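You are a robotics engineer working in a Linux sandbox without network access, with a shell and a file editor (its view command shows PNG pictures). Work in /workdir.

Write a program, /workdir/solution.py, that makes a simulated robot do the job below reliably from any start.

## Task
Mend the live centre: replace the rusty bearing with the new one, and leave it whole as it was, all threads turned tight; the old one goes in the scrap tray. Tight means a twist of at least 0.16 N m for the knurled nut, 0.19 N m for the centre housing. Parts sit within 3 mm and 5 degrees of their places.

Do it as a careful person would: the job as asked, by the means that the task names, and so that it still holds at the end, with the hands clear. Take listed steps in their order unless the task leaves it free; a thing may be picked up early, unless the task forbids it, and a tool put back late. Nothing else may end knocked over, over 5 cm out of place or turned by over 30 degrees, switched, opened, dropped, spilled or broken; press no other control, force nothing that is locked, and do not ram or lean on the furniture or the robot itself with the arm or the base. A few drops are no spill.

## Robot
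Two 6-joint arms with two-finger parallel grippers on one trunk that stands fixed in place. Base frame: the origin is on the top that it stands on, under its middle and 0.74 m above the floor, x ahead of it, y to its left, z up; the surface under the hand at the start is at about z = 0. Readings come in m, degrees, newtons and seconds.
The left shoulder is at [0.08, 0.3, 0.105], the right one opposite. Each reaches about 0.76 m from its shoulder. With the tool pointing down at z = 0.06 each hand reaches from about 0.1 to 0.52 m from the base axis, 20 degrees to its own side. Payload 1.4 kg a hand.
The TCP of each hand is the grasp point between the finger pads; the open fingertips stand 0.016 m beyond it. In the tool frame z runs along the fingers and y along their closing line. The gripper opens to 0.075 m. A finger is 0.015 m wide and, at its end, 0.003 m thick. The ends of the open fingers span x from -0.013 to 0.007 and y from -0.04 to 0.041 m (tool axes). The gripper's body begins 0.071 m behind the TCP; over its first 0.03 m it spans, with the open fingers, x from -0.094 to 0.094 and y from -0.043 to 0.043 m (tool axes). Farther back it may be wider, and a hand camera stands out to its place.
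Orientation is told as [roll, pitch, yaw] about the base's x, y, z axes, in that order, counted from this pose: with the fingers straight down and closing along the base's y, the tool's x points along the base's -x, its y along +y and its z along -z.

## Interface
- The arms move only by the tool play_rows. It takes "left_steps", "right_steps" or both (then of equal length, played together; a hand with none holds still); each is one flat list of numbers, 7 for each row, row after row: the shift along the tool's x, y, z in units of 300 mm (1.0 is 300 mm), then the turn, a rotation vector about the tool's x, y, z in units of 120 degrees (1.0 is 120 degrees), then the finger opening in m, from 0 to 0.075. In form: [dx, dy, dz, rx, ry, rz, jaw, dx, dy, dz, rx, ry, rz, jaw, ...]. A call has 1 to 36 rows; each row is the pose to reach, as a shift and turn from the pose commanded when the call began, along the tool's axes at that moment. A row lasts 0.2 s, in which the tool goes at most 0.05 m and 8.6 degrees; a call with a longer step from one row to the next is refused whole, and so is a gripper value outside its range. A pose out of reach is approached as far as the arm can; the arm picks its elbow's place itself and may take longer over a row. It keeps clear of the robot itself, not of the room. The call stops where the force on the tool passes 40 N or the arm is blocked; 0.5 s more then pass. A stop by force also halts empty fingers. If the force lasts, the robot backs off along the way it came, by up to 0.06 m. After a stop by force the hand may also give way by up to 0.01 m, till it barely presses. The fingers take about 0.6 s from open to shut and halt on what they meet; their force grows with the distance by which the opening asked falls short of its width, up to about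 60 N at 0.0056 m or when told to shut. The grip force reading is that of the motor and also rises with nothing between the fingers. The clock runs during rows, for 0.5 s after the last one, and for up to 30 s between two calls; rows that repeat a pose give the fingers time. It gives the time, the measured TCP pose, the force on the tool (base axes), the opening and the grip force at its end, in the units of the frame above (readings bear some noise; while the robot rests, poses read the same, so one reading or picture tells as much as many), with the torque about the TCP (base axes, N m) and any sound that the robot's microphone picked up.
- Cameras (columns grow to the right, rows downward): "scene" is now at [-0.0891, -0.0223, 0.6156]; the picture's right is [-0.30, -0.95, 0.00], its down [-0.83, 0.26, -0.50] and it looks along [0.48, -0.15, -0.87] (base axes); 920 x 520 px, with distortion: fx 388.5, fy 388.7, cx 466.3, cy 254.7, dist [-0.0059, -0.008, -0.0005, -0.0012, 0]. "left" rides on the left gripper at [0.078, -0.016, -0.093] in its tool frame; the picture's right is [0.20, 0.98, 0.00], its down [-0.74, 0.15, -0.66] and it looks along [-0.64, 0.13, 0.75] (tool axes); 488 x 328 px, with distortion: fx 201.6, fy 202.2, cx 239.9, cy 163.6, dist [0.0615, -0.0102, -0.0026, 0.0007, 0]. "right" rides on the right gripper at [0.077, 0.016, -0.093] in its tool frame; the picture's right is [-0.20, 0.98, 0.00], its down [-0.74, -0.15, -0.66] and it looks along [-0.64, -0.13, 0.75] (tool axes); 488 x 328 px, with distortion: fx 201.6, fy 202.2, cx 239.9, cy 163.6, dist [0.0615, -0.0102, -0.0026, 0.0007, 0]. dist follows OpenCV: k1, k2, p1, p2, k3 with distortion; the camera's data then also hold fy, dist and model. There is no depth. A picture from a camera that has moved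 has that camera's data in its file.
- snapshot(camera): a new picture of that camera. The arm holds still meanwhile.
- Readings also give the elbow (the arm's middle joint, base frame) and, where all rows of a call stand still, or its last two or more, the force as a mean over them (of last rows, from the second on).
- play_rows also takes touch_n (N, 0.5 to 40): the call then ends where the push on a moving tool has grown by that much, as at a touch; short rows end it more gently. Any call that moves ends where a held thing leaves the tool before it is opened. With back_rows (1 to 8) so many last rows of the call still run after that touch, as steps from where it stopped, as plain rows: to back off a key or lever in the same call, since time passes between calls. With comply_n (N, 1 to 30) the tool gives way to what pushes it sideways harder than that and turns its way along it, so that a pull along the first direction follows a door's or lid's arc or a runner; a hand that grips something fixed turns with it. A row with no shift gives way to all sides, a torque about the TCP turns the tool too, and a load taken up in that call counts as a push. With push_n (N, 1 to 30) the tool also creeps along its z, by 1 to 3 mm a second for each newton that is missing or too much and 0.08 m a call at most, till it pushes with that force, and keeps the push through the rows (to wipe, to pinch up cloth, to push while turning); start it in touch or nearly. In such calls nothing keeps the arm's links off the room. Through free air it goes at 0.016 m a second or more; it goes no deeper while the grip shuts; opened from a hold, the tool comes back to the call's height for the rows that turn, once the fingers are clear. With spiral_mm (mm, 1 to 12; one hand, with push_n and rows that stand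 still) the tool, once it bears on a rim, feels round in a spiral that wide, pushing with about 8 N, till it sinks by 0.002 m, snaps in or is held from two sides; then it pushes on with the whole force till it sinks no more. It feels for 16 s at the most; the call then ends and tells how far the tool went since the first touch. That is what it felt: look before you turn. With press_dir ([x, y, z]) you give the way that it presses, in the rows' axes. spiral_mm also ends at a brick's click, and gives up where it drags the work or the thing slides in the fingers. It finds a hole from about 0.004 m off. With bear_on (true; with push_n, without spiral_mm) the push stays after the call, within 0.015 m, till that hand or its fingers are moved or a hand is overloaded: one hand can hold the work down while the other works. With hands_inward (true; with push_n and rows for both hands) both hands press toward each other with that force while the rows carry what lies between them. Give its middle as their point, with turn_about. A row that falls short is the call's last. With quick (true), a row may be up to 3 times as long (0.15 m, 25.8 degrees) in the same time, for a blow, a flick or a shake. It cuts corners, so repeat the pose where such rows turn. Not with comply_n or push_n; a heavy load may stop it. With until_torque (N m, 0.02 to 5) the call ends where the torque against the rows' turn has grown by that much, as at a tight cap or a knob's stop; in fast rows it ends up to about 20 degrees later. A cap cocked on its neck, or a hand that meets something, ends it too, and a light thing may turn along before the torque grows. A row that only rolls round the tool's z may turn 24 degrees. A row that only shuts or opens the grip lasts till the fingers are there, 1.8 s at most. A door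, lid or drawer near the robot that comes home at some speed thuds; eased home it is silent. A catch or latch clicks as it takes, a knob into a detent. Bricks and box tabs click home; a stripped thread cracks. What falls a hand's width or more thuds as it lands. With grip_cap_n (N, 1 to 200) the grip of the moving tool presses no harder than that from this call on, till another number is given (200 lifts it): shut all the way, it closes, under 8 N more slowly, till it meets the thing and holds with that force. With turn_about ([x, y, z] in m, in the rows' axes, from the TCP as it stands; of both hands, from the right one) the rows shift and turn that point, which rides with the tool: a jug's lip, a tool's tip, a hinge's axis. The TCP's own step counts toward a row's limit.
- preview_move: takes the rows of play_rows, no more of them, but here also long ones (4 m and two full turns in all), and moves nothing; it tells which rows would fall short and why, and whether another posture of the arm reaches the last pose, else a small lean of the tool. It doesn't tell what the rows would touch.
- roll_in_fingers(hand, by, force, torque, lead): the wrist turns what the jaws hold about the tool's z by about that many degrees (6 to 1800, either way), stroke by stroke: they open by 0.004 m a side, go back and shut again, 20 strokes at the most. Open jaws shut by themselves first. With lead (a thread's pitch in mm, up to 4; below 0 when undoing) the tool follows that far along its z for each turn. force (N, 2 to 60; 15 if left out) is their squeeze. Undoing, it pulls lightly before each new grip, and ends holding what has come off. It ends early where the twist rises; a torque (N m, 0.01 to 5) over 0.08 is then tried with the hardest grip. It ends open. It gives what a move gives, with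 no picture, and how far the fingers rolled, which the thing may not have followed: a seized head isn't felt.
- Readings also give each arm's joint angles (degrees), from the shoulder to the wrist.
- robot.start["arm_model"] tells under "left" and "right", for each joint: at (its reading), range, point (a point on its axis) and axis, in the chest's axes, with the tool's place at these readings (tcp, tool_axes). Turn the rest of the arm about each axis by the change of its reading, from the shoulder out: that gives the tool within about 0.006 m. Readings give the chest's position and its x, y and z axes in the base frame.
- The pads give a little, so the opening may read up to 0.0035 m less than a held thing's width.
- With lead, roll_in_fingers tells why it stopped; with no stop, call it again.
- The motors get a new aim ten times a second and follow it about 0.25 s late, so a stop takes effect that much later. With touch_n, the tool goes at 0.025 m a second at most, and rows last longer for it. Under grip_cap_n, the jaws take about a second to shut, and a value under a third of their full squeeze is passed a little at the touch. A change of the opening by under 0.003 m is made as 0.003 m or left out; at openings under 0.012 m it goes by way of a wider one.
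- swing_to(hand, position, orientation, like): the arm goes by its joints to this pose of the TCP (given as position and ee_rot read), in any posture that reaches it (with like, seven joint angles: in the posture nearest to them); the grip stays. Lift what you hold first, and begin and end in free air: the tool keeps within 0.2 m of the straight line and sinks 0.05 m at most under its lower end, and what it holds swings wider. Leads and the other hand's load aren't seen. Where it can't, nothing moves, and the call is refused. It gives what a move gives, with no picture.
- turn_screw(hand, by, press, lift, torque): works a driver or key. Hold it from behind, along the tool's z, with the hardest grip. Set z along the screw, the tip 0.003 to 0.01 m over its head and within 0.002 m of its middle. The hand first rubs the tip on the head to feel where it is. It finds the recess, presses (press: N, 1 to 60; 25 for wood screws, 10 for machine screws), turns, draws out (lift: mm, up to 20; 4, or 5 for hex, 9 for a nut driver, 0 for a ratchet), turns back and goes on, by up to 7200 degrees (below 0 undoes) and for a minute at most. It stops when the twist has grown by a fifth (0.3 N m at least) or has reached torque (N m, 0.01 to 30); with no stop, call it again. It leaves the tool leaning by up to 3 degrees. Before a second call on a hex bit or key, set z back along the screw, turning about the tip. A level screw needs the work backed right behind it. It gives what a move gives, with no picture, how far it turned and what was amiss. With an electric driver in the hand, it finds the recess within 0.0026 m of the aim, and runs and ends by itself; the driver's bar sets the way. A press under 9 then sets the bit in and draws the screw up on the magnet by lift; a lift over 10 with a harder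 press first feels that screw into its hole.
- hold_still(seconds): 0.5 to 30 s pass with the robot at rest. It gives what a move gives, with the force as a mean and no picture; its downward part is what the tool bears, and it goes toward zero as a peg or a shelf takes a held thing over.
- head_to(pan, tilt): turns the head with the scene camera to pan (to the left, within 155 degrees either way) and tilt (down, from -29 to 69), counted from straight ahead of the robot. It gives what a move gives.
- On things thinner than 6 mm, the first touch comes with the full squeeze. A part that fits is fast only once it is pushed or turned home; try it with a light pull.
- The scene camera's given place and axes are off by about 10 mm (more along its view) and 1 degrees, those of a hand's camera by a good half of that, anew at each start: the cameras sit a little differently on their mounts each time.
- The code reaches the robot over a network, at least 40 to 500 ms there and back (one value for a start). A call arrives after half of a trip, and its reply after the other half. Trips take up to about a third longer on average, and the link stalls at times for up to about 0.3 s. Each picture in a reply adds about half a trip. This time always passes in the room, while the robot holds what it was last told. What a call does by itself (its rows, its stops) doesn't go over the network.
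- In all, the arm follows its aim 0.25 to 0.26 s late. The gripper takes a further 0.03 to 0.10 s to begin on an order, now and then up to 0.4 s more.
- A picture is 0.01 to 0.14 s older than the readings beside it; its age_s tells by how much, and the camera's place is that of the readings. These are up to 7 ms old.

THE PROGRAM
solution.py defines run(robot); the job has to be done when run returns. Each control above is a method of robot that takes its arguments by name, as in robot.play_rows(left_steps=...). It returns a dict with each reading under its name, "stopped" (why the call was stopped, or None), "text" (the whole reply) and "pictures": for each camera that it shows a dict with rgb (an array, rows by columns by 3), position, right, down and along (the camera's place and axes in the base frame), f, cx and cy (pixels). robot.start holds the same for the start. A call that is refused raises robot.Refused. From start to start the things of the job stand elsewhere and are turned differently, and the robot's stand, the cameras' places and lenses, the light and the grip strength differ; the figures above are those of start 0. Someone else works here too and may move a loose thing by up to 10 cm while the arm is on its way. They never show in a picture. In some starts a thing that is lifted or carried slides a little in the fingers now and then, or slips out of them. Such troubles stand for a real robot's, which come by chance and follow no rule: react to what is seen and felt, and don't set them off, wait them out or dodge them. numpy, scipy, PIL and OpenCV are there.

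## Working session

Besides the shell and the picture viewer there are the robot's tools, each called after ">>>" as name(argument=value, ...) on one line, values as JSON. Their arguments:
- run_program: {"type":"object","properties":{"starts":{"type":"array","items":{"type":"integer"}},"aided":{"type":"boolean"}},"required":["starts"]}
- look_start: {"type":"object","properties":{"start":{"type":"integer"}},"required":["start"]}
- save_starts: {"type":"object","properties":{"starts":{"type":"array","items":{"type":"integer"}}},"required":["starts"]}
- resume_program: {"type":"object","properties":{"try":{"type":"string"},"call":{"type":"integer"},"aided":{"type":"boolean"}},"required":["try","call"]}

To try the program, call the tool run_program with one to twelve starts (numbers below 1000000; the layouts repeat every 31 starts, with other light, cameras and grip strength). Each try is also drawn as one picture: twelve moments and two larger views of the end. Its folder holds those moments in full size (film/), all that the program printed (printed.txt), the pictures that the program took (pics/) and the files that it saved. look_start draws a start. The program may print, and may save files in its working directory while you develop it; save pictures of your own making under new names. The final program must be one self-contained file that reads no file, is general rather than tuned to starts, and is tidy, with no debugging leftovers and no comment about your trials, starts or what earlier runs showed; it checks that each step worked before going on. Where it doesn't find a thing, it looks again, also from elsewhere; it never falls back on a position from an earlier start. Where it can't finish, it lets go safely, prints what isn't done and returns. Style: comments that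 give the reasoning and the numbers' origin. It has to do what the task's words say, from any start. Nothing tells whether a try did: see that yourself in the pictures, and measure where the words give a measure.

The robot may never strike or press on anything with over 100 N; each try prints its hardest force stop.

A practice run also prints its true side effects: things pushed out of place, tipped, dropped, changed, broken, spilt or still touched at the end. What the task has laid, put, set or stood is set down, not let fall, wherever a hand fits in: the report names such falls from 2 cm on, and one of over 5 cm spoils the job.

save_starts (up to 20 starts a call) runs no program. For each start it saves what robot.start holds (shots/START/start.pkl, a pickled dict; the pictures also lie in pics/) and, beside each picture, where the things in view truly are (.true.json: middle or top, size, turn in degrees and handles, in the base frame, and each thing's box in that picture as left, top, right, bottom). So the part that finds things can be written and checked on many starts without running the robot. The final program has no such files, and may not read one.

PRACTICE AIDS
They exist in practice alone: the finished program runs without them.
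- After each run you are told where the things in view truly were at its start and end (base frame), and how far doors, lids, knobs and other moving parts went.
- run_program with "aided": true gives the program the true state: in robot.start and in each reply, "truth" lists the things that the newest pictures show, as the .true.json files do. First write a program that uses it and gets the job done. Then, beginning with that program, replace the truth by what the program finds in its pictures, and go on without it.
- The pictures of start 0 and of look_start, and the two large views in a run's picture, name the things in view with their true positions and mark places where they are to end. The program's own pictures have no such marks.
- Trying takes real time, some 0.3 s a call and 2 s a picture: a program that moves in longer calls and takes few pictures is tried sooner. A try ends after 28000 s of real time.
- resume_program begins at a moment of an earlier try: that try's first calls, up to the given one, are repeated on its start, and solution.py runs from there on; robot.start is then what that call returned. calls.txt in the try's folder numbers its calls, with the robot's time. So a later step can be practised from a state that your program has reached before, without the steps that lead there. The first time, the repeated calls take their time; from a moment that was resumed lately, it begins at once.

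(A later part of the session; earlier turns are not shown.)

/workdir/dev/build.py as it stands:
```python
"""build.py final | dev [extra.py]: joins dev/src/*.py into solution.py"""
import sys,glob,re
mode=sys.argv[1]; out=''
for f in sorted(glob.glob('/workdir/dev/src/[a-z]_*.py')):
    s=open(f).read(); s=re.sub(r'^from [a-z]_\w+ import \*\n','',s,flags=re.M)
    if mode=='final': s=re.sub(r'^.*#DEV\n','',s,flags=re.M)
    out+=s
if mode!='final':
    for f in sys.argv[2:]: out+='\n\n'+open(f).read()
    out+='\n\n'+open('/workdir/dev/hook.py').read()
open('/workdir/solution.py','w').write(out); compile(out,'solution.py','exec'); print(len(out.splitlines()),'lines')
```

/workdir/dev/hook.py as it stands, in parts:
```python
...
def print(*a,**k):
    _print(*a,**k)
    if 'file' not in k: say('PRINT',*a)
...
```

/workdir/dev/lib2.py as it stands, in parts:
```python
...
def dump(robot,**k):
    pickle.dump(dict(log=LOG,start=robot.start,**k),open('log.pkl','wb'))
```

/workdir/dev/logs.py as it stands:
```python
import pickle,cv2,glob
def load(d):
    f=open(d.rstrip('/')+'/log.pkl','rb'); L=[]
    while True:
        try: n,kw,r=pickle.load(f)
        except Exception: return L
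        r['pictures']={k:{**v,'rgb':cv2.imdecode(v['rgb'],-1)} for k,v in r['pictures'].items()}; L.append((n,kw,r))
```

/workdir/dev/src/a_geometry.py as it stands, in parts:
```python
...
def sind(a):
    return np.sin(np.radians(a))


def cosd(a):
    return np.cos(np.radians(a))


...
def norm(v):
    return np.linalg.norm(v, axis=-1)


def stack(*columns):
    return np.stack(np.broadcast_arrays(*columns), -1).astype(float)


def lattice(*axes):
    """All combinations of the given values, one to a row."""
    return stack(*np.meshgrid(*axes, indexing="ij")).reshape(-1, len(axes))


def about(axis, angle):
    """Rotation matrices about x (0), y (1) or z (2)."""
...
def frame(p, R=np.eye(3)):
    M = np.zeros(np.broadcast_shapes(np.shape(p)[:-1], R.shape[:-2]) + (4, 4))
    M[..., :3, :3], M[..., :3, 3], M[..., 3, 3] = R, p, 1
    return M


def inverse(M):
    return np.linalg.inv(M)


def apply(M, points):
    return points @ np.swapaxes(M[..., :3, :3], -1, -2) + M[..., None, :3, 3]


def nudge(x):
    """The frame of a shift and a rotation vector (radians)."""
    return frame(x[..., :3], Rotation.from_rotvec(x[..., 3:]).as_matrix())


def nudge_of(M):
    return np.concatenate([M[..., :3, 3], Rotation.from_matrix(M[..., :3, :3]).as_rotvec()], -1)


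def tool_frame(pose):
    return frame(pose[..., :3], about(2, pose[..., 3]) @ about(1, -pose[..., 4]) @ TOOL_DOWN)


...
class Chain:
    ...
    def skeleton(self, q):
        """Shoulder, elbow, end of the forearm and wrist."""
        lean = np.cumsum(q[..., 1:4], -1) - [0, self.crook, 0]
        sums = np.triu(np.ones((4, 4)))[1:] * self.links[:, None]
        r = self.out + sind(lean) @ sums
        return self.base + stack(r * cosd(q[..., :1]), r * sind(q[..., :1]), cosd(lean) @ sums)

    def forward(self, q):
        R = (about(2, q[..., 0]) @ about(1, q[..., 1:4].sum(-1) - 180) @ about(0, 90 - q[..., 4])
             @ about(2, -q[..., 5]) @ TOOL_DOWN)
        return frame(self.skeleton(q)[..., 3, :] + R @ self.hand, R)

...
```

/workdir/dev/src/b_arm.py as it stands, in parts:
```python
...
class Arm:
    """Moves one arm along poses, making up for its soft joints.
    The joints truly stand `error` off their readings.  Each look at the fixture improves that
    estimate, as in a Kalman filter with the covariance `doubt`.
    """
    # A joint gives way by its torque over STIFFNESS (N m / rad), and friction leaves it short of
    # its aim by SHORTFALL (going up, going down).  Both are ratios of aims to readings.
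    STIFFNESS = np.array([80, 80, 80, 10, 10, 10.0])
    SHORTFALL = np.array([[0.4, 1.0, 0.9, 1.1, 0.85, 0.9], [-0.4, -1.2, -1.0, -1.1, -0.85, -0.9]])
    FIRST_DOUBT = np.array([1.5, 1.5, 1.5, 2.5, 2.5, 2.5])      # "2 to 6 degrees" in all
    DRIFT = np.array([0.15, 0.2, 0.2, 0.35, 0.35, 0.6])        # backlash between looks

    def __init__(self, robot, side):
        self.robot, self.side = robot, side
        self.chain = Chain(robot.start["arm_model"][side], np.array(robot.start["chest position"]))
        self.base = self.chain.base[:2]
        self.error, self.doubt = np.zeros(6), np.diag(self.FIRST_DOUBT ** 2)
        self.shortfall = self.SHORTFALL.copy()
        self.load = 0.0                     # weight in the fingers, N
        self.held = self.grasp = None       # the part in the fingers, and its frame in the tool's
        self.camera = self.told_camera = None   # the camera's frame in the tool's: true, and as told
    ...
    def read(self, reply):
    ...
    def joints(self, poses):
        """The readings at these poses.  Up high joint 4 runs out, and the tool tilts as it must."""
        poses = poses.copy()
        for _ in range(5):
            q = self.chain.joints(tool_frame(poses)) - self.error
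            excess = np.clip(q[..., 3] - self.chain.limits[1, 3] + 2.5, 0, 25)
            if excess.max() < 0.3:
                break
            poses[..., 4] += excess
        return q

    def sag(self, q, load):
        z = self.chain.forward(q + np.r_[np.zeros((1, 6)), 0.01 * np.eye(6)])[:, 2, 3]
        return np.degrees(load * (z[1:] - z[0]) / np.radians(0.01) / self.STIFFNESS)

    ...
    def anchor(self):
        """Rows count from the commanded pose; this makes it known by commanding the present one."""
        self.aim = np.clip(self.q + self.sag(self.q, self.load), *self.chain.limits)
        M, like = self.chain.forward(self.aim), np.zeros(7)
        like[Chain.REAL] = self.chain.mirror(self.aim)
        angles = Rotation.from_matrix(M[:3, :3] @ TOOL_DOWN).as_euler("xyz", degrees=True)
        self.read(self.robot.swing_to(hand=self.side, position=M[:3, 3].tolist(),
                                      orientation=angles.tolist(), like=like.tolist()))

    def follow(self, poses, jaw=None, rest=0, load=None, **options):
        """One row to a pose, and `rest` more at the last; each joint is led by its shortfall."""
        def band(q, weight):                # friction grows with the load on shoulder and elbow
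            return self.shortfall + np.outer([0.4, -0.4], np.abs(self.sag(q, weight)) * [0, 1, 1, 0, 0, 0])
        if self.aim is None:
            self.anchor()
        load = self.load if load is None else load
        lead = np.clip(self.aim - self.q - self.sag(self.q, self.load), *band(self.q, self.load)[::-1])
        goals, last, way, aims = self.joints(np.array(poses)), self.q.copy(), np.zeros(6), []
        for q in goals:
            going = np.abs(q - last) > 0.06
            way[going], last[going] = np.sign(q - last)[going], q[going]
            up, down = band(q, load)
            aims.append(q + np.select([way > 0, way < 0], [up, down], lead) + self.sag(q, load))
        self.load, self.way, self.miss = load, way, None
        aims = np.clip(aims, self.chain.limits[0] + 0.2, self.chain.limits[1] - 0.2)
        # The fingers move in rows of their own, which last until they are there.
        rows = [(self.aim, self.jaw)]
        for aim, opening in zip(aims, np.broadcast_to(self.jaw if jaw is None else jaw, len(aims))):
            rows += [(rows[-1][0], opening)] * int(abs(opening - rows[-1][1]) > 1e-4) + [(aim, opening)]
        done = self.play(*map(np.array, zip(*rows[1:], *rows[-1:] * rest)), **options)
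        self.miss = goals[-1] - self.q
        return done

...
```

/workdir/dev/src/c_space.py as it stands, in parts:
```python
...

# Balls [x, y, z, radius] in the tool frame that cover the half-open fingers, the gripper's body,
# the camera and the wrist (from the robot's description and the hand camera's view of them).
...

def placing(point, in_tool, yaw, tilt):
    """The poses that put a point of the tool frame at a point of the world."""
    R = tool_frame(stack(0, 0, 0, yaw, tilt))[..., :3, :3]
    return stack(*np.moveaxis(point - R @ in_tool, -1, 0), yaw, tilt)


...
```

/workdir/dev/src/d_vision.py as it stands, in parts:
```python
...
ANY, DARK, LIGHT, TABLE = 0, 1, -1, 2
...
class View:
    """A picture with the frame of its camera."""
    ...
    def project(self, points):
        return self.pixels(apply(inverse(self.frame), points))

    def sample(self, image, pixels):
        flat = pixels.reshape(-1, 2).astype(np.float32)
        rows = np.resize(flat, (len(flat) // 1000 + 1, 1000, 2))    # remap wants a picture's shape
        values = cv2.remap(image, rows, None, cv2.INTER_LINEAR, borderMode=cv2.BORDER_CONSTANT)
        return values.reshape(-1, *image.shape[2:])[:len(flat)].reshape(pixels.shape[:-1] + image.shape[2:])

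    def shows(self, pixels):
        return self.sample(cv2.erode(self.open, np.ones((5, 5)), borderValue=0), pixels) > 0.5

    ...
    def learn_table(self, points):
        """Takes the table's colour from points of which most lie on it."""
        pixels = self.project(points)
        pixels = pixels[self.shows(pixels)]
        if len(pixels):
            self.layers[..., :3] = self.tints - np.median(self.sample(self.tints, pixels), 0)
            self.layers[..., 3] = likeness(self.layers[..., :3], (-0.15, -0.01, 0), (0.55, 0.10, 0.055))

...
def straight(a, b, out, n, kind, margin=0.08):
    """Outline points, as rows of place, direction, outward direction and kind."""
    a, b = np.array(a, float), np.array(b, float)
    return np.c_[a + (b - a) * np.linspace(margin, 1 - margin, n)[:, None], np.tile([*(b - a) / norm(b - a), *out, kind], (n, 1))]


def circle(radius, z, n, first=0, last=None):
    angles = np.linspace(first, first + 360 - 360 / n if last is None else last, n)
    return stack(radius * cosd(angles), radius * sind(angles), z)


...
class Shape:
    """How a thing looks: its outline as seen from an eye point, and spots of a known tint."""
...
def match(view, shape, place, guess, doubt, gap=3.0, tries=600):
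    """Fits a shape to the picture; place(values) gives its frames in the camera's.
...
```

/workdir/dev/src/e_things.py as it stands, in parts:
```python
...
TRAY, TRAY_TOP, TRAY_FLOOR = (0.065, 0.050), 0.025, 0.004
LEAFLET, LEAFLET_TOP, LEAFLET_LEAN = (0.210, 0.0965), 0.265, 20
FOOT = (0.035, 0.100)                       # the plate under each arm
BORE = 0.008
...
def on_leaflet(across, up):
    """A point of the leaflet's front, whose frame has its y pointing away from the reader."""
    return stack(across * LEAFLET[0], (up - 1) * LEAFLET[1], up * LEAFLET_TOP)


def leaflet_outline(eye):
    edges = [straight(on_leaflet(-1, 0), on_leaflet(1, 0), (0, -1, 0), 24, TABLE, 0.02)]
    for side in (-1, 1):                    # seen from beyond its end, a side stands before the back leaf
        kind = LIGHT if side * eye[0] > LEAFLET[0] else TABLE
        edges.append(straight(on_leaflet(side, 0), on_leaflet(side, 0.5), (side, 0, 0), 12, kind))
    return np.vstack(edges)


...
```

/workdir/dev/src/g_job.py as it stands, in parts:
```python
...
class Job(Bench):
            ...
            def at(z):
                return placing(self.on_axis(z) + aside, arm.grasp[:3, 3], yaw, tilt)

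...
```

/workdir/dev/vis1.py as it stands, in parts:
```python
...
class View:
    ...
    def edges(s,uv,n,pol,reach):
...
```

View /tmp/a.png

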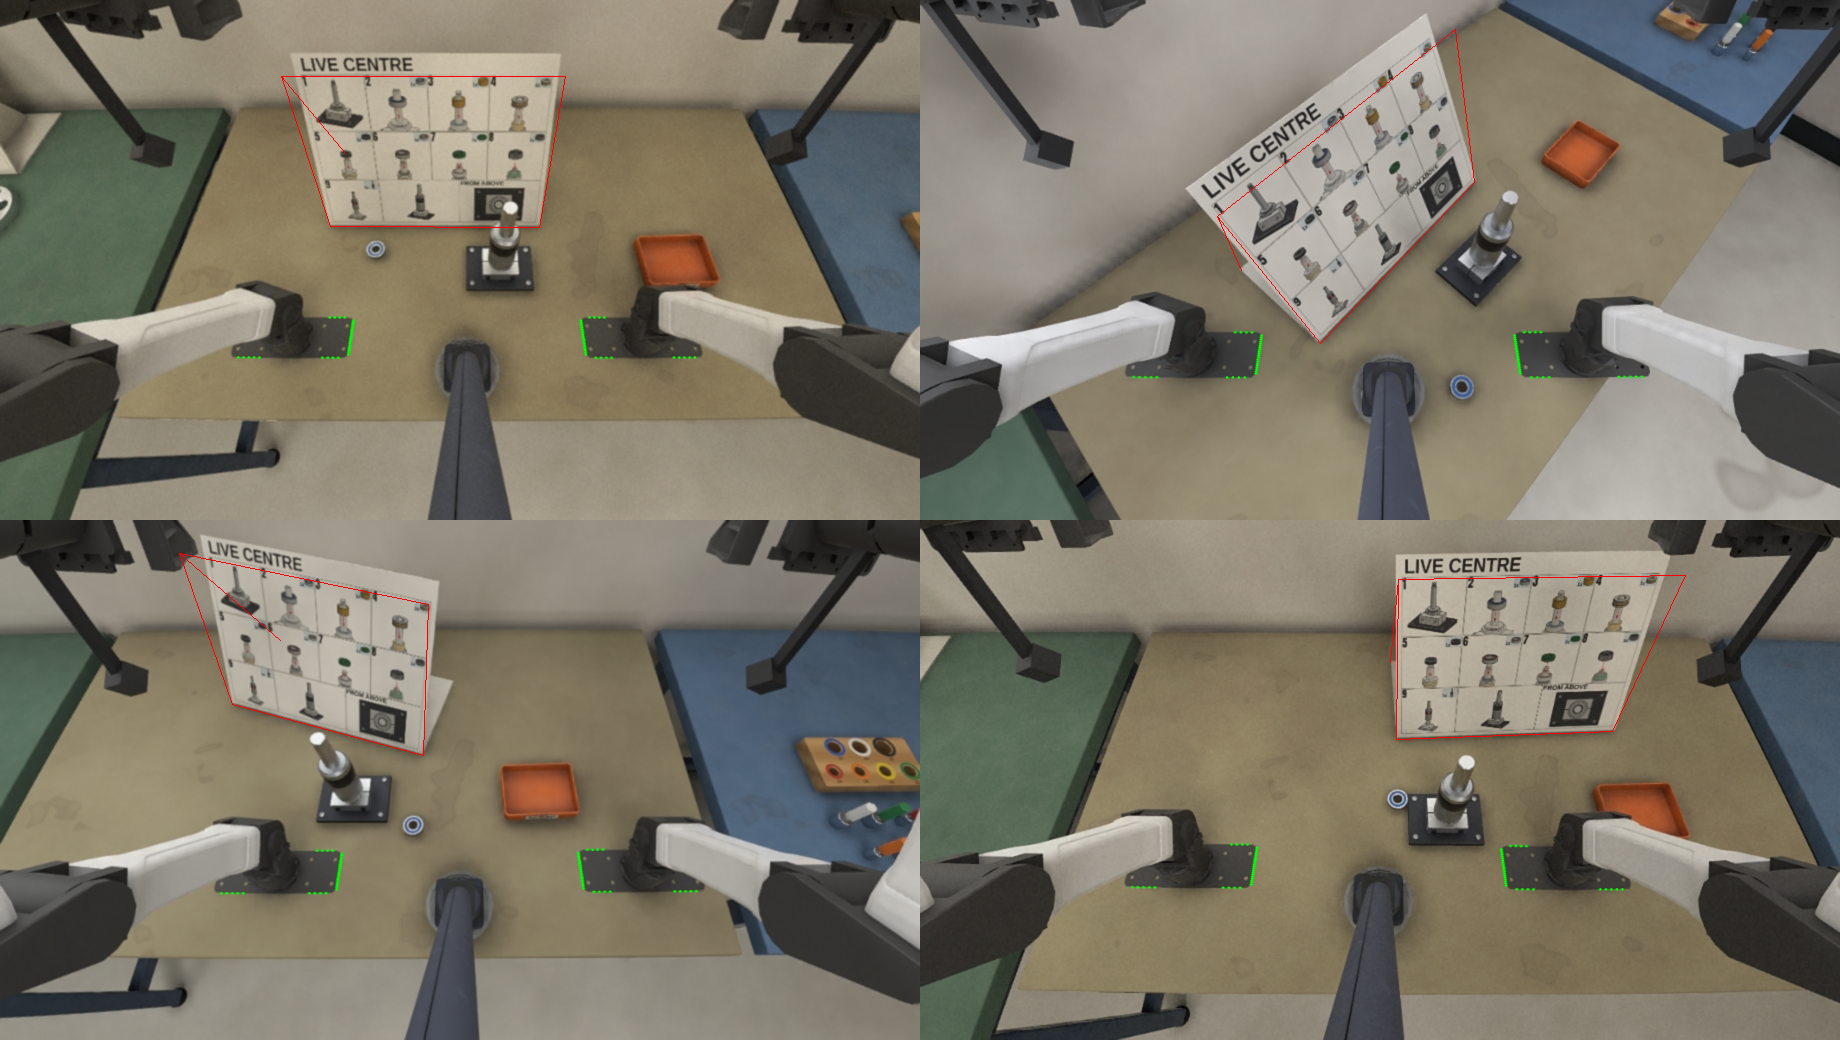

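```bash
cd /workdir; cat > /tmp/t6.py <<'E'
import sys,glob; sys.path[:0]=['/workdir/dev','/workdir/dev/src']
from logs import load
from g_job import *
np.set_printoptions(precision=4,suppress=True,linewidth=200)
from scipy.optimize import least_squares
obs={'runs/019_start16':[(291,53),(561,53)],'runs/019_start19':[(266,188),(506,13)],'runs/020_start22':[(201,15),(439,60)],'runs/019_start15':[(476,35)]}
D=[]
for d in obs:
    L=load(d); v=View(L[6][2]['pictures']['scene']); v.learn_table(lattice(np.arange(0.05, 0.25, 0.01), np.arange(-0.3, 0.3, 0.01), [0])); told=v.frame
    feet=match(v, Shape(feet_outline), lambda x: inverse(told @ nudge(x)), np.zeros(6),[0.008, 0.008, 0.014, 0.014, 0.014, 0.014], gap=4, tries=2500); v.frame=told@nudge(feet.values)
    T=[t for t in L[6][2]['truth'] if t['name']=='leaflet'][0]; D.append((v,frame(np.r_[T['centre'][:2],0],about(2,T['yaw'])),np.array(obs[d])))
f=lambda x:np.concatenate([(v.project(apply(M,np.array([[-x[2],x[0],x[1]],[x[2],x[0],x[1]]])))[:len(o)]-o).ravel() for v,M,o in D])
s=least_squares(f,[0.05,0.265,0.21]); print(s.x,s.fun)
# table tints in start pictures
import pickle
for k in range(40):
    st=pickle.load(open(f'shots/{k}/start.pkl','rb')); v=View(st['pictures']['scene'])
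    a=np.vstack([circle(r,0,25,-110,110) for r in (0.07,0.085,0.1)]); px=v.project(a); t=v.sample(v.tints,px[v.shows(px)])
    b=lattice(np.arange(0.05, 0.25, 0.01), np.arange(-0.3, 0.3, 0.01), [0]); px=v.project(b); u=v.sample(v.tints,px[v.shows(px)])
    print(k,np.median(t,0).round(2),np.median(u,0).round(2),end=' | ' if k%3<2 else '\n')
E
python3 /tmp/t6.py; ls runs/01[3-6]_start2; head -30 dev/e9.py
```

```text
[0.0543 0.2653 0.2092] [-1.0782 -0.4918 -0.7124 -0.0169  0.8731  0.2695 -1.4054  1.4692 -1.1157 -1.3196  0.8221  0.4884 -0.0705 -0.3144]
0 [4.92 0.32 0.09] [4.96 0.31 0.09] | 1 [4.76 0.4  0.07] [4.75 0.4  0.06] | 2 [4.98 0.26 0.07] [4.98 0.26 0.07]
3 [4.88 0.23 0.05] [4.88 0.23 0.05] | 4 [4.88 0.22 0.06] [4.86 0.23 0.06] | 5 [4.61 0.41 0.07] [4.69 0.41 0.07]
6 [4.67 0.23 0.06] [4.62 0.24 0.06] | 7 [4.74 0.27 0.07] [4.71 0.27 0.06] | 8 [4.86 0.28 0.06] [4.84 0.28 0.06]
9 [4.82 0.3  0.05] [4.82 0.3  0.05] | 10 [4.84 0.37 0.08] [4.84 0.37 0.08] | 11 [5.   0.21 0.07] [5.01 0.2  0.06]
12 [4.95 0.41 0.07] [4.95 0.41 0.07] | 13 [4.83 0.2  0.05] [4.86 0.2  0.05] | 14 [4.74 0.25 0.08] [4.76 0.25 0.08]
15 [4.69 0.34 0.08] [4.74 0.34 0.07] | 16 [4.73 0.38 0.08] [4.77 0.38 0.08] | 17 [4.69 0.24 0.08] [4.73 0.25 0.08]
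18 [4.77 0.37 0.07] [4.77 0.37 0.07] | 19 [4.85 0.25 0.06] [4.81 0.25 0.05] | 20 [4.91 0.26 0.07] [4.84 0.26 0.06]
21 [4.79 0.39 0.07] [4.78 0.39 0.07] | 22 [4.78 0.3  0.07] [4.72 0.3  0.06] | 23 [4.91 0.16 0.06] [4.87 0.16 0.06]
24 [4.83 0.28 0.07] [4.85 0.28 0.07] | 25 [4.98 0.33 0.07] [4.99 0.32 0.07] | 26 [4.9  0.22 0.07] [4.92 0.22 0.07]
27 [4.9  0.31 0.07] [4.92 0.31 0.07] | 28 [4.96 0.31 0.08] [4.96 0.31 0.08] | 29 [4.92 0.31 0.08] [4.92 0.31 0.07]
30 [4.73 0.25 0.08] [4.72 0.07 0.03] | 31 [4.89 0.3  0.06] [4.91 0.3  0.05] | 32 [4.79 0.21 0.05] [4.76 0.21 0.04]
33 [4.87 0.33 0.08] [4.9  0.33 0.07] | 34 [4.74 0.39 0.07] [4.77 0.39 0.07] | 35 [4.72 0.23 0.07] [4.69 0.24 0.07]
36 [4.9  0.38 0.08] [4.92 0.38 0.08] | 37 [4.76 0.31 0.05] [4.73 0.31 0.04] | 38 [4.69 0.31 0.07] [4.65 0.3  0.06]
39 [4.99 0.29 0.09] [5.   0.28 0.08] | runs/013_start2:
calls.txt
film
film.png
out.txt
pics
printed.txt
solution.py

runs/014_start2:
calls.txt
film
film.png
out.txt
pics
printed.txt
solution.py

runs/015_start2:
calls.txt
film
film.png
out.txt
pics
printed.txt
solution.py

runs/016_start2:
calls.txt
film
film.png
out.txt
pics
printed.txt
solution.py
import os
def run(robot):
    D=pickle.load(open('/workdir/runs/007_start2/log.pkl','rb'))
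    a=Arm(robot,'right',D['start']); a.qc=D['log'][-1]['qc']; a.jaw=0.0; a.load=7.5; a.call('hold_still',seconds=.5)
    for l in D['log'][-14:]:
        if l['tag']!='snap': say(l['tag'],l['r']['right_position'],l['r']['right_ee_rot'])
        else: say([(t['centre'],t['tilt'],t['foot_top_z']) for t in l['truth'] if 'hous' in t['name']])
    H=np.array([0.1905,-0.1125,0]); az=55.6; u=rotm('ZY',az,0)[:,0]; w=np.cross(UP,u); R=tool(az,35)
    a.settle(H+UP*0.262,R); a.snap(); a.snap('scene'); tz(a,'hous')
    for off in(0*u,0.004*u,-0.004*u,0.004*w,0*u):
        say('OFFSET',off*1000); a.settle(H+off+UP*0.262,R,tries=2); tz(a,'hous')
        for z in(0.24,0.215,0.19,0.175,0.165,0.16):
            a.line(H+off+UP*z,R,step=0.008,hold=2); tz(a,'hous')
            if a.p[2]>z+0.006: break
        a.snap('scene')
        if not off.any() and a.r["clock"]>115: break
        a.line(H+UP*0.262,R,step=0.012)
    a.line(a.p,a.R,load=0,hold=2); tz(a,'hous'); a.grip(0.045); tz(a,'hous')
    z=0.165; A=80
    def arc(y0,y1,z0,z1,n,**kw):
        t=np.r_[np.arange(1,n)/n,1-.3/n,1]
        return a.follow(a.k.ik(H+UP*(z0+(z1-z0)*t[:,None]),tool(az+y0+(y1-y0)*t,8)),**kw)
    a.line(H+UP*z,tool(az,8)); arc(0,A,z,z,4); a.snap(); tz(a,'hous')
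    for i in range(10):
        a.grip(0.0,grip_cap_n=15); arc(A,-A,z,z-0.001,9,tag='turn',hold=2); tz(a,'hous'); lag=(a.qc-a.q)[5]; a.grip(0.04,grip_cap_n=200); arc(-A,A,z,z,7,tag='back'); z-=0.0006
        if lag>1.8: break
    for step in range(3):
        a.grip(0.0)
        for k in range(6): arc(A-1.0*k,A-1.0*(k+1),z,z,1,hold=2,tag='tight'); tz(a,'hous')
        break
```

```bash
cd /workdir; cut -c1-220 runs/016_start2/out.txt | head -24; wc runs/01[3-6]_start2/out.txt; tail -22 runs/016_start2/solution.py
```

```text
[] t=326.8 p=[ 269.91 -169.88  200.52] e=[-19.   -3.1  49.2] F=[-1.3 -3.  -2.3] T=[ 0.04 -0.02  0.02] o=0.0 g=44.9 lag=[ -45.02   -0.49  -88.44  -86.56 -108.71    4.39] 
[] t=327.6 p=[ 270.17 -169.82  200.7 ] e=[-19.   -3.2  49.2] F=[ 0.3 -1.  -0.1] T=[0.01 0.   0.02] o=0.0 g=44.9 lag=[ 0.02  0.07 -0.02  0.1   0.01  0.08] 
OFFSET [0. 0. 0.]
[settle] t=330.0 p=[ 194.   -111.1   156.39] e=[-0.1  0.  55.8] F=[ 0.6 -0.4  1.2] T=[-0.08  0.    0.03] o=0.0 g=45.5 lag=[ 0.43  0.94  1.04 -1.23 -0.95  1.13] 
      miss [-0.03  0.06 -0.14  0.13  0.1  -0.23] [ 0.5  -0.3   0.39]
   T: rusty bearing [0.19, -0.11, 0.058] yaw-90.0 tilt0 z[0.052, 0.063]
[move] t=331.8 p=[ 193.51 -109.87  143.59] e=[ 0.1  0.  55.8] F=[1.2 1.  2.2] T=[-0.11  0.02  0.09] o=0.0 g=45.2 lag=[ 0.33 -1.37  1.28 -1.3  -0.8   1.13] 
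      miss [ 0.08  0.17 -0.31  0.14 -0.1  -0.12] [0.01 0.93 0.59]
   T: rusty bearing [0.19, -0.11, 0.058] yaw-90.0 tilt0 z[0.052, 0.063]
[move] t=333.8 p=[ 194.61 -111.13  142.94] e=[-0.2 -2.3 55.4] F=[ 1.   3.  14.3] T=[-0.09  0.06  0.07] o=0.0 g=45.5 lag=[-0.22  0.71  2.82 -2.62  0.71  0.99] 
      miss [-0.18 -1.91 -1.85  1.46  0.14  0.02] [ 1.11 -0.33 14.94]
   T: rusty bearing [0.19, -0.11, 0.058] yaw-90.0 tilt0 z[0.052, 0.063]
[move] t=335.0 p=[ 192.08 -111.46  154.4 ] e=[ 0.2  0.  55.6] F=[-1.2 -2.1 -2.9] T=[-0.01 -0.04  0.01] o=0.0 g=45.3 lag=[ 0.36  1.25 -1.66  1.43 -0.7   0.99] 
      miss [ 0.05 -0.29  0.66 -0.33 -0.2   0.  ] [-1.42 -0.66 -1.6 ]
OFFSET [-1.65  1.13  0.  ]
[settle] t=336.2 p=[ 191.46 -111.04  155.16] e=[ 0.   0.4 55.8] F=[-1.3 -3.1 -2.7] T=[0.05 0.01 0.04] o=0.0 g=45.6 lag=[ 0.48  0.97 -1.25  1.    0.85  1.28] 
      miss [-0.06 -0.    0.25  0.1   0.   -0.26] [-0.39 -1.37 -0.84]
[settle] t=337.4 p=[ 191.98 -108.31  155.17] e=[-0.1  0.  55.4] F=[-1.6 -3.2 -1.7] T=[-0.03  0.03  0.01] o=0.0 g=45.3 lag=[ 0.28  0.77 -1.11 -0.94  0.75  0.78] 
      miss [ 0.17  0.2  -0.02 -0.23  0.1   0.37] [ 0.13  1.36 -0.83]
[settle] t=338.6 p=[ 192.19 -110.05  155.77] e=[ 0.1  0.2 55.2] F=[-0.1  0.5 -1.9] T=[ 0.04 -0.02 -0.02] o=0.0 g=45.6 lag=[-0.17 -1.3  -1.08  0.98 -0.8  -1.07] 
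      miss [-0.23  0.1  -0.02  0.07 -0.1   0.17] [ 0.34 -0.38 -0.23]
   T: rusty bearing [0.19, -0.11, 0.058] yaw-90.0 tilt0 z[0.052, 0.063]
[move] t=340.3 p=[ 190.73 -111.06  143.49] e=[-0.2  0.4 55.9] F=[1.8 2.3 2. ] T=[-0.01  0.06 -0.03] o=0.0 g=45.3 lag=[ 0.16 -1.23  0.99 -1.49  0.65 -0.88] 
      miss [ 0.2  -0.02 -0.02  0.44  0.2  -0.1 ] [-1.12 -1.39  0.49]
  150  2658 16734 runs/013_start2/out.txt
   92  1638 10488 runs/014_start2/out.txt
  196  3350 21499 runs/015_start2/out.txt
  116  1818 11582 runs/016_start2/out.txt
  554  9464 60303 total
            a.grip(0.0,grip_cap_n=25); arc(A,-A,z,z-0.001,8,tag='turn',hold=2); tz(a,'hous'); lag=(a.qc-a.q)[5]; a.grip(0.04,grip_cap_n=200); arc(-A,A,z,z,8,tag='back',hold=2); z-=0.0006
            if lag>1.9: break
        tighten('hous',A,z,14); a.grip(0.05); a.line(H+UP*0.25-u*0.03,tool(az,30)); a.snap('scene')
    elif t0<300:
        H=np.array([0.1935,-0.1108,0]); tilt=0; A=100; R=tool(az,0)
        for off in(0.003*w,-0.003*u,0.002*u,-0.002*w,0.001*w,0*u):
            say('OFFSET',off*1000); a.settle(H+off+UP*0.149,R); tz(a,'nut'); a.line(H+off+UP*0.136,R,step=0.004,hold=2); tz(a,'nut')
            if off.any(): a.line(H+off+UP*0.149,tool(az+4,0),step=0.005)
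        z=0.137; arc(0,-A,z,z,8,tag='turn',hold=2); tz(a,'nut')
        for i in range(13):
            a.grip(0.045,grip_cap_n=200); arc(-A,A,z,z,9,tag='back'); z-=0.0008
            a.grip(0.0,grip_cap_n=20); arc(A,-A,z,z-0.001,9,tag='turn',hold=2); tz(a,'nut'); lag=(a.qc-a.q)[5]
            if lag>1.9: break
        a.grip(0.045,grip_cap_n=200); arc(-A,A,z,z,9,tag='back',hold=2); tighten('nut',A,z,16); a.grip(0.05); a.line(H+UP*0.2-u*0.03,tool(az,25)); a.snap('scene')
    else:
        H=np.array([0.1935,-0.1108,0]); R=tool(az,0)
        for off in(0*u,0.002*w,-0.002*u,0.002*u,-0.003*w,0.003*u,-0.003*u,0.004*w):
            say('OFFSET',off*1000); a.settle(H+off+UP*0.156,R); tz(a,'rusty')
            for z in(0.143,0.128,0.10):
                a.line(H+off+UP*z,R,step=0.005,hold=2); tz(a,'rusty')
                if a.p[2]>z+0.003: break
            a.line(H+off+UP*0.156,R,step=0.01)
```

```bash
cd /workdir; grep -l "preview_move" runs/*/solution.py | head; for f in runs/011_start22 runs/011_start4 runs/012_start1 runs/012_start22; do ls $f; done; cut -c1-250 runs/012_start22/out.txt | head -12;  tail -20 runs/012_start22/solution.py; grep -h "itself\|own " runs/01[12]_*/out.txt | cut -c1-300 | sort | uniq -c | sort -rn | head -5
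```

```text
runs/011_start0/solution.py
runs/011_start1/solution.py
runs/011_start22/solution.py
runs/011_start4/solution.py
runs/012_start1/solution.py
runs/012_start22/solution.py
calls.txt
film
film.png
fr.pkl
out.txt
pics
printed.txt
solution.py
calls.txt
film
film.png
fr.pkl
out.txt
pics
printed.txt
solution.py
calls.txt
film
film.png
out.txt
pics
pre.pkl
printed.txt
solution.py
calls.txt
film
film.png
out.txt
pics
pre.pkl
printed.txt
solution.py
101.3 0 2:0.317B 2:0.327B 3:0.198B
101.3 -60 3:0.184B 3:0.204B 3:0.236B
101.3 -90 2:0.278B 3:0.210B 3:0.247B
101.3 90 2:0.251B 2:0.256joint 6 2:0.256joint 4
90 0 2:0.314B 3:0.187B 0:0.330every r
90 -60 3:0.212B 3:0.225B 3:0.307B
90 -90 3:0.243B 3:0.248B 3:0.262B
90 90 2:0.269joint 6 2:0.269joint 6 2:0.269joint 6
80 0 0:0.330every r 0:0.330every r 0:0.330every r
80 -60 0:0.330every r 0:0.330every r 0:0.330every r
80 -90 3:0.263B 0:0.330every r 0:0.330every r
80 90 2:0.281joint 6 2:0.281joint 6 2:0.281joint 6
    def ask(P,R):
        t=robot.preview_move(right_steps=rows(qc,np.array(P),np.array(R)))['text']
        m=re.findall(r'row (\d+): ([^;]*); short by ([\d.]+) m',t); return m[0] if m else (0,t[:30],0)
    if abs(S['head pan, tilt'][0]-1.7)<0.2:
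      for tilt in(0,10,25,35):
        for yaw in(0,30,60,90):
            res=[]
            for z in(0.017,0.045,0.07,0.1,0.135):
                m=ask([B+u*0.3+UP*z,B+u*0.06+UP*z],[tool(az+yaw,tilt)]*2); res.append(f"{m[0]}:{0.06+float(m[2]):.3f}{'B' if 'body' in m[1] else m[1][:7]}"); LOG.append((tilt,yaw,z,m))
            print(tilt,yaw,*res,file=out,flush=True)
    else:
      for a2 in (101.3,90,80):
        v=np.array([cosd(a2),sind(a2),0]); w=np.array([cosd(45),sind(45),0])
        for yaw in(0,-60,-90,90):
            res=[]
            for z in(0.017,0.06,0.14):
                m=ask([B+w*0.22+UP*z,B+v*0.18+UP*0.14*(0)+UP*z,B+v*0.33+UP*z],[tool(45+yaw,0),tool(a2+yaw,0),tool(a2+yaw,0)]); res.append(f"{m[0]}:{0.33-float(m[2]):.3f}{'B' if 'body' in m[1] else m[1][:7]}")
            print(a2,yaw,*res,file=out,flush=True)
      print(robot.head_to(pan=0,tilt=69)['text'],file=out); robot.snapshot(camera='scene')
    pickle.dump(LOG,open('pre.pkl','wb'))
```

```bash
cd /workdir; python3 - <<'E'
import re
def sub(f,a,b):
    p='/workdir/dev/src/'+f; s=open(p).read(); assert s.count(a)==1,(f,a,s.count(a)); open(p,'w').write(s.replace(a,b))
sub('b_arm.py','''        """The readings at these poses.  Up high joint 4 runs out, and the tool tilts as it must."""
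        poses = poses.copy()
        for _ in range(5):
            q = self.chain.joints(tool_frame(poses)) - self.error
            excess = np.clip(q[..., 3] - self.chain.limits[1, 3] + 2.5, 0, 25)
            if excess.max() < 0.3:
                break
            poses[..., 4] += excess
        return q
''','''        """The readings at these poses.  Up high joint 4 runs out, and the tool leans outward as it must."""
        M = tool_frame(poses)
        for _ in range(6):
            q = self.chain.joints(M) - self.error
            excess = np.clip(q[..., 3] - self.chain.limits[1, 3] + 2.5, 0, 25)
            if excess.max() < 0.3:
                break
            M[..., :3, :3] = about(2, q[..., 0]) @ about(1, -excess) @ about(2, -q[..., 0]) @ M[..., :3, :3]
        return q
''')
sub('b_arm.py','''        aims = np.clip(aims, self.chain.limits[0] + 0.2, self.chain.limits[1] - 0.2)
''','''        aims = np.clip(aims, *self.chain.limits + self.SHY)
''')
sub('b_arm.py','''        self.aim = np.clip(self.q + self.sag(self.q, self.load), *self.chain.limits)
''','''        self.aim = np.clip(self.q + self.sag(self.q, self.load), *self.chain.limits + self.SHY)
''')
sub('b_arm.py','''    DRIFT = np.array([0.15, 0.2, 0.2, 0.35, 0.35, 0.6])        # backlash between looks
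''','''    DRIFT = np.array([0.15, 0.2, 0.2, 0.35, 0.35, 0.6])        # backlash between looks
    SHY = np.array([[1.0], [-1.0]])         # an aim right at a joint's end counts as out of reach
''')
s=open('/workdir/dev/src/c_space.py').read()
a=s.index('# Balls [x'); b=s.index('def placing')
s=s[:a]+'''# Balls [x, y, z, radius] in the tool frame that cover the half-open fingers with their long heels,
# the gripper's body, the camera on its rod and the wrist (from the cameras' pictures of the hand).
HAND = np.array([[x, side * y, z, r] for side in (-1, 1) for x, y, z, r in [
    (-0.002, 0.027, 0.009, 0.008), (-0.010, 0.028, -0.010, 0.016), (-0.036, 0.032, -0.038, 0.020),
    (-0.008, 0.038, -0.052, 0.020), (-0.072, 0.035, -0.056, 0.021), (-0.068, 0.016, -0.088, 0.027),
    (-0.016, 0.018, -0.080, 0.026), (0.086, 0.016, -0.103, 0.018)]]
    + [[0.04, 0, -0.112, 0.020], [-0.044, 0, -0.125, 0.032], [-0.044, 0, -0.170, 0.036]])
BULKY = np.flatnonzero(HAND[:, 2] < -0.05)  # the balls that must also stay off the table
ALONG_LINKS = np.maximum(0, 1 - np.abs(np.arange(0.5, 2.1, 0.25)[:, None] - np.arange(4)))
AMPLE = 0.03                                # more room than this is not sought


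def block(at, half=(0, 0), radius=0.0, top=0.0, yaw=0.0, lean=0.0, bottom=-1.0):
    """An obstacle: an upright box with rounded sides, whose front (-y) may lean back."""
    return np.array([at[0], at[1], yaw, *half, radius, bottom, top, lean])


def distances(points, blocks):
    """From each point (last axis but one) to each block (last axis)."""
    x, y, yaw, half_x, half_y, radius, bottom, top, lean = np.array(blocks, np.float32).T
    points = points.astype(np.float32)
    dx, dy, z = points[..., :1] - x, points[..., 1:2] - y, points[..., 2:]
    u, v = np.abs(dx * cosd(yaw) + dy * sind(yaw)) - half_x, dy * cosd(yaw) - dx * sind(yaw)
    v = np.maximum(v - half_y, z * sind(lean) - (v + half_y) * cosd(lean))
    beside = np.hypot(np.maximum(u, 0), np.maximum(v, 0)) - radius
    return np.hypot(np.maximum(beside, 0), np.maximum(np.maximum(z - top, bottom - z), 0))


def self_clearance(chain, readings):
    """The robot refuses poses that bring the hand this near its own pedestal or upper arm."""
    hand, bones = apply(chain.forward(readings), HAND[:, :3]), chain.skeleton(readings)
    shoulder, upper = bones[..., :1, :], bones[..., 1:2, :] - bones[..., :1, :]
    along = np.clip(((hand - shoulder) * upper).sum(-1, keepdims=True) / chain.links[0] ** 2, 0, 1)
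    to_arm = norm(hand - shoulder - along * upper) - 0.04
    to_pedestal = distances(hand, [block(chain.base, radius=0.075, top=0.13)])[..., 0]
    return (np.minimum(to_arm, to_pedestal) - HAND[:, 3]).min(-1)


def body(arm, readings):
    """The centres and radii of the balls that cover the arm and what it holds."""
    q, balls = readings + arm.error, HAND
    if arm.held:
        balls = np.vstack([balls, np.c_[apply(arm.grasp, arm.held.balls[:, :3]), arm.held.balls[:, 3]]])
    bones = arm.chain.skeleton(q)
    # The motor of joint 5 stands out from the wrist, square to the last link.
    motor = bones[..., 3, :] + 0.85 * np.cross(bones[..., 3, :] - bones[..., 2, :], about(2, q[..., 0])[..., 1])
    centres = np.concatenate([apply(arm.chain.forward(q), balls[:, :3]), ALONG_LINKS @ bones, motor[..., None, :]], -2)
    return centres, np.r_[balls[:, 3], [0.04] * (len(ALONG_LINKS) + 1)]


def clearance(arm, poses, blocks, give=90):
    """The least room round the arm at each pose; -1 if out of reach or leaning by `give` to reach."""
    readings = arm.joints(poses)
    centres, radii = body(arm, readings)
    room = (distances(centres, blocks).min(-1) - radii).min(-1)
    over_table = (centres[..., 2] - radii)[..., BULKY].min(-1)
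    able = ((readings > arm.chain.limits[0] + 1.8) & (readings < arm.chain.limits[1] - 1.8)).all(-1)
    able &= readings[..., 2] + arm.error[2] > arm.chain.crook + 15      # a straight elbow cannot place the hand
    able &= (arm.chain.forward(readings + arm.error) * tool_frame(poses))[..., :3, 2].sum(-1) > cosd(give)
    # The room to itself is known exactly, so half as much will do.
    return np.where(able, np.minimum.reduce([room, over_table, 2 * self_clearance(arm.chain, readings)]), -1)


'''+s[b:]
open('/workdir/dev/src/c_space.py','w').write(s)
sub('e_things.py','''LEAFLET, LEAFLET_TOP, LEAFLET_LEAN = (0.210, 0.0965), 0.265, 20
''','''LEAFLET, LEAFLET_TOP, LEAFLET_LEAN = (0.210, 0.0755), 0.265, 29.5     # a sheet that leans back over its foot
LEAFLET_HEEL = 0.042                        # the foot goes this much farther back
''')
sub('e_things.py','''    return stack(across * LEAFLET[0], (up - 1) * LEAFLET[1], up * LEAFLET_TOP)
''','''    return stack(across * LEAFLET[0], (2 * up - 1) * LEAFLET[1], up * LEAFLET_TOP)
''')
sub('e_things.py','''    edges = [straight(on_leaflet(-1, 0), on_leaflet(1, 0), (0, -1, 0), 24, TABLE, 0.02)]
    for side in (-1, 1):                    # seen from beyond its end, a side stands before the back leaf
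        kind = LIGHT if side * eye[0] > LEAFLET[0] else TABLE
        edges.append(straight(on_leaflet(side, 0), on_leaflet(side, 0.5), (side, 0, 0), 12, kind))
''','''    edges = [straight(on_leaflet(-1, 0), on_leaflet(1, 0), (0, -1, 0), 24, TABLE, 0.02)]
    for side in (-1, 1):                    # seen from beyond its end, a side stands before the foot
        kind = LIGHT if side * eye[0] > LEAFLET[0] else TABLE
        edges.append(straight(on_leaflet(side, 0), on_leaflet(side, 0.55), (side, 0, 0), 12, kind))
''')
E
cat > dev/x4.py <<'E'
import re
def run(robot):
    job=Job(robot); arm=job.arms[1]; arm.anchor(); rng=np.random.default_rng(1); D=[]
    M0=arm.chain.forward(arm.aim)
    for k in range(260):
        yaw,tilt,z=rng.uniform(-115,115),rng.choice([0,0,0,-30,-20,-10,10,20,35]),rng.choice([0.017,0.017,0.045,0.07,0.1,0.135,0.16]); b=rng.uniform(-10,10)
        P=np.array([np.r_[arm.base+r*about(2,b)[:2,0],z,b+yaw*f,tilt*f] for r,f in ((0.27,0),(0.26,1),(0.06,1))])
        rows=nudge_of(inverse(M0)@tool_frame(P)); rows=np.c_[rows[:,:3]/0.3,rows[:,3:]/np.radians(120),[0.05]*3]
        t=robot.preview_move(right_steps=rows.ravel().tolist())['text']
        m=re.findall(r'row (\d+): ([^;]*); short by ([\d.]+) m',t); D.append((P[2],b,m))
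    _pk.dump(D,open('pre.pkl','wb'))
E
python3 dev/build.py dev dev/x4.py
```

```text
1565 lines
```

>>> run_program(starts=[24], aided=true)

```text
start 24: the program ran to its end; ended at 52 s after 261 calls; force stops 0; side effects: none; picture: runs/022_start24/film.png
truly, at the start (base frame, m): new bearing middle [0.238, 0.222, 0.006], turned 104.0 degrees; centre housing middle [0.19, -0.11, 0.124], turned -90.0 degrees; scrap top [0.2, -0.44, 0.004], turned -88.0 degrees; scrap tray middle [0.2, -0.44, 0.013], turned -88.0 degrees; leaflet middle [0.389, -0.031, 0.133], turned -91.0 degrees
truly, at the end (base frame, m): new bearing middle [0.238, 0.222, 0.006], turned 104.0 degrees; centre housing middle [0.19, -0.11, 0.124], turned -90.0 degrees; scrap top [0.2, -0.44, 0.004], turned -88.0 degrees; scrap tray middle [0.2, -0.44, 0.013], turned -88.0 degrees; leaflet middle [0.389, -0.031, 0.133], turned -91.0 degrees
```

```bash
cd /workdir; cat > /tmp/t7.py <<'E'
import sys,glob,pickle,collections; sys.path[:0]=['/workdir/dev','/workdir/dev/src']
from logs import load
from g_job import *
np.set_printoptions(precision=1,suppress=True,linewidth=200)
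class R: pass
r=R(); r.start=load('runs/022_start24')[0][2]; arm=Arm(r,'right')
D=pickle.load(open('runs/022_start24/pre.pkl','rb'))
print(collections.Counter((m[0][0],m[0][1][:50]) if m else None for _,_,m in D))
out=[]
for P,b,m in D:
    if m and m[0][0]=='3' and 'body' in m[0][1]:
        rr=0.06+float(m[0][2]); Q=P.copy(); Q[:2]=arm.base+rr*about(2,b)[:2,0]; q=arm.chain.joints(tool_frame(Q))
        out.append((self_clearance(arm.chain,q)*1000,rr*1000,Q[2]*1000,Q[3]-b,Q[4],q[5]))
out=np.array(sorted(out)); print(len(out)); print(out[:12]); print(out[-25:]); print(np.percentile(out[:,0],[10,25,50,75,90]))
E
python3 /tmp/t7.py
```

```text
Counter({('3', "the arm would meet the robot's body"): 181, ('3', 'joint 4 at its end (1 is at the shoulder)'): 46, ('2', 'joint 4 at its end (1 is at the shoulder)'): 24, ('3', 'joint 6 at its end (1 is at the shoulder)'): 6, ('2', 'joint 6 at its end (1 is at the shoulder)'): 3})
181
[[-36.8  93.   45.  -22.7   0.   15.5]
 [-35.   80.   17.  -30.9 -20.   13. ]
 [-31.7  70.   45.  -31.7 -30.   10. ]
 [-30.9  74.  100.  -16.2  10.   13.3]
 [-29.3  71.  100.  -12.7   0.    7.8]
 [-29.   71.  100.  -14.7   0.    9. ]
 [-27.3 116.   17.  -26.3   0.   19.1]
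 [-25.9 135.   17.  -15.5   0.   11.7]
 [-25.9 135.   17.  -15.5   0.   11.7]
 [-24.3 107.   17.  -30.4   0.   21.7]
 [-24.2  75.  100.  -19.8  20.   23.5]
 [-23.4  90.   70.  -27.3  10.   23.2]]
[[   2.   142.    17.  -113.7  -10.    83.2]
 [   2.1  135.    45.   -91.1    0.    72.9]
 [   2.2  127.    45.   -68.1    0.    52.2]
 [   2.2  140.    45.   -71.8   35.    98.2]
 [   2.2  128.    45.    78.5  -10.   -51.7]
 [   2.3  143.    45.  -112.8    0.    94.9]
 [   2.4  136.    17.  -106.7    0.    87.9]
 [   2.4  111.   100.    59.6   10.   -53.2]
 [   2.5  132.    17.   -78.7    0.    61.6]
 [   2.6  134.    45.   -84.6    0.    67. ]
 [   2.6  134.    45.    73.9   10.   -67.9]
 [   2.7  135.    45.    90.8   20.   -97.8]
 [   2.8  131.    45.    75.4    0.   -58.7]
 [   3.1  132.    45.   -77.2    0.    60.3]
 [   3.1  142.    45.    67.    35.   -92.1]
 [   3.2  137.    45.   103.2    0.   -84.5]
 [   3.9  143.    45.   -65.1   35.    89.6]
 [   3.9  139.    17.  -109.1    0.    90.7]
 [   4.2  168.    70.     2.2   10.    -2. ]
 [   4.5  138.   100.    28.8   20.   -30.7]
 [   6.5  143.    45.  -110.4  -10.    80.4]
 [   6.5  143.    17.  -110.4  -10.    80.3]
 [   7.   154.    70.    28.3   10.   -25.6]
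 [  13.5  156.    17.   114.8  -30.   -65.5]
 [  18.6  163.    17.    50.    35.   -66.1]]
[-20.5 -11.2  -4.3  -0.3   2.4]
```

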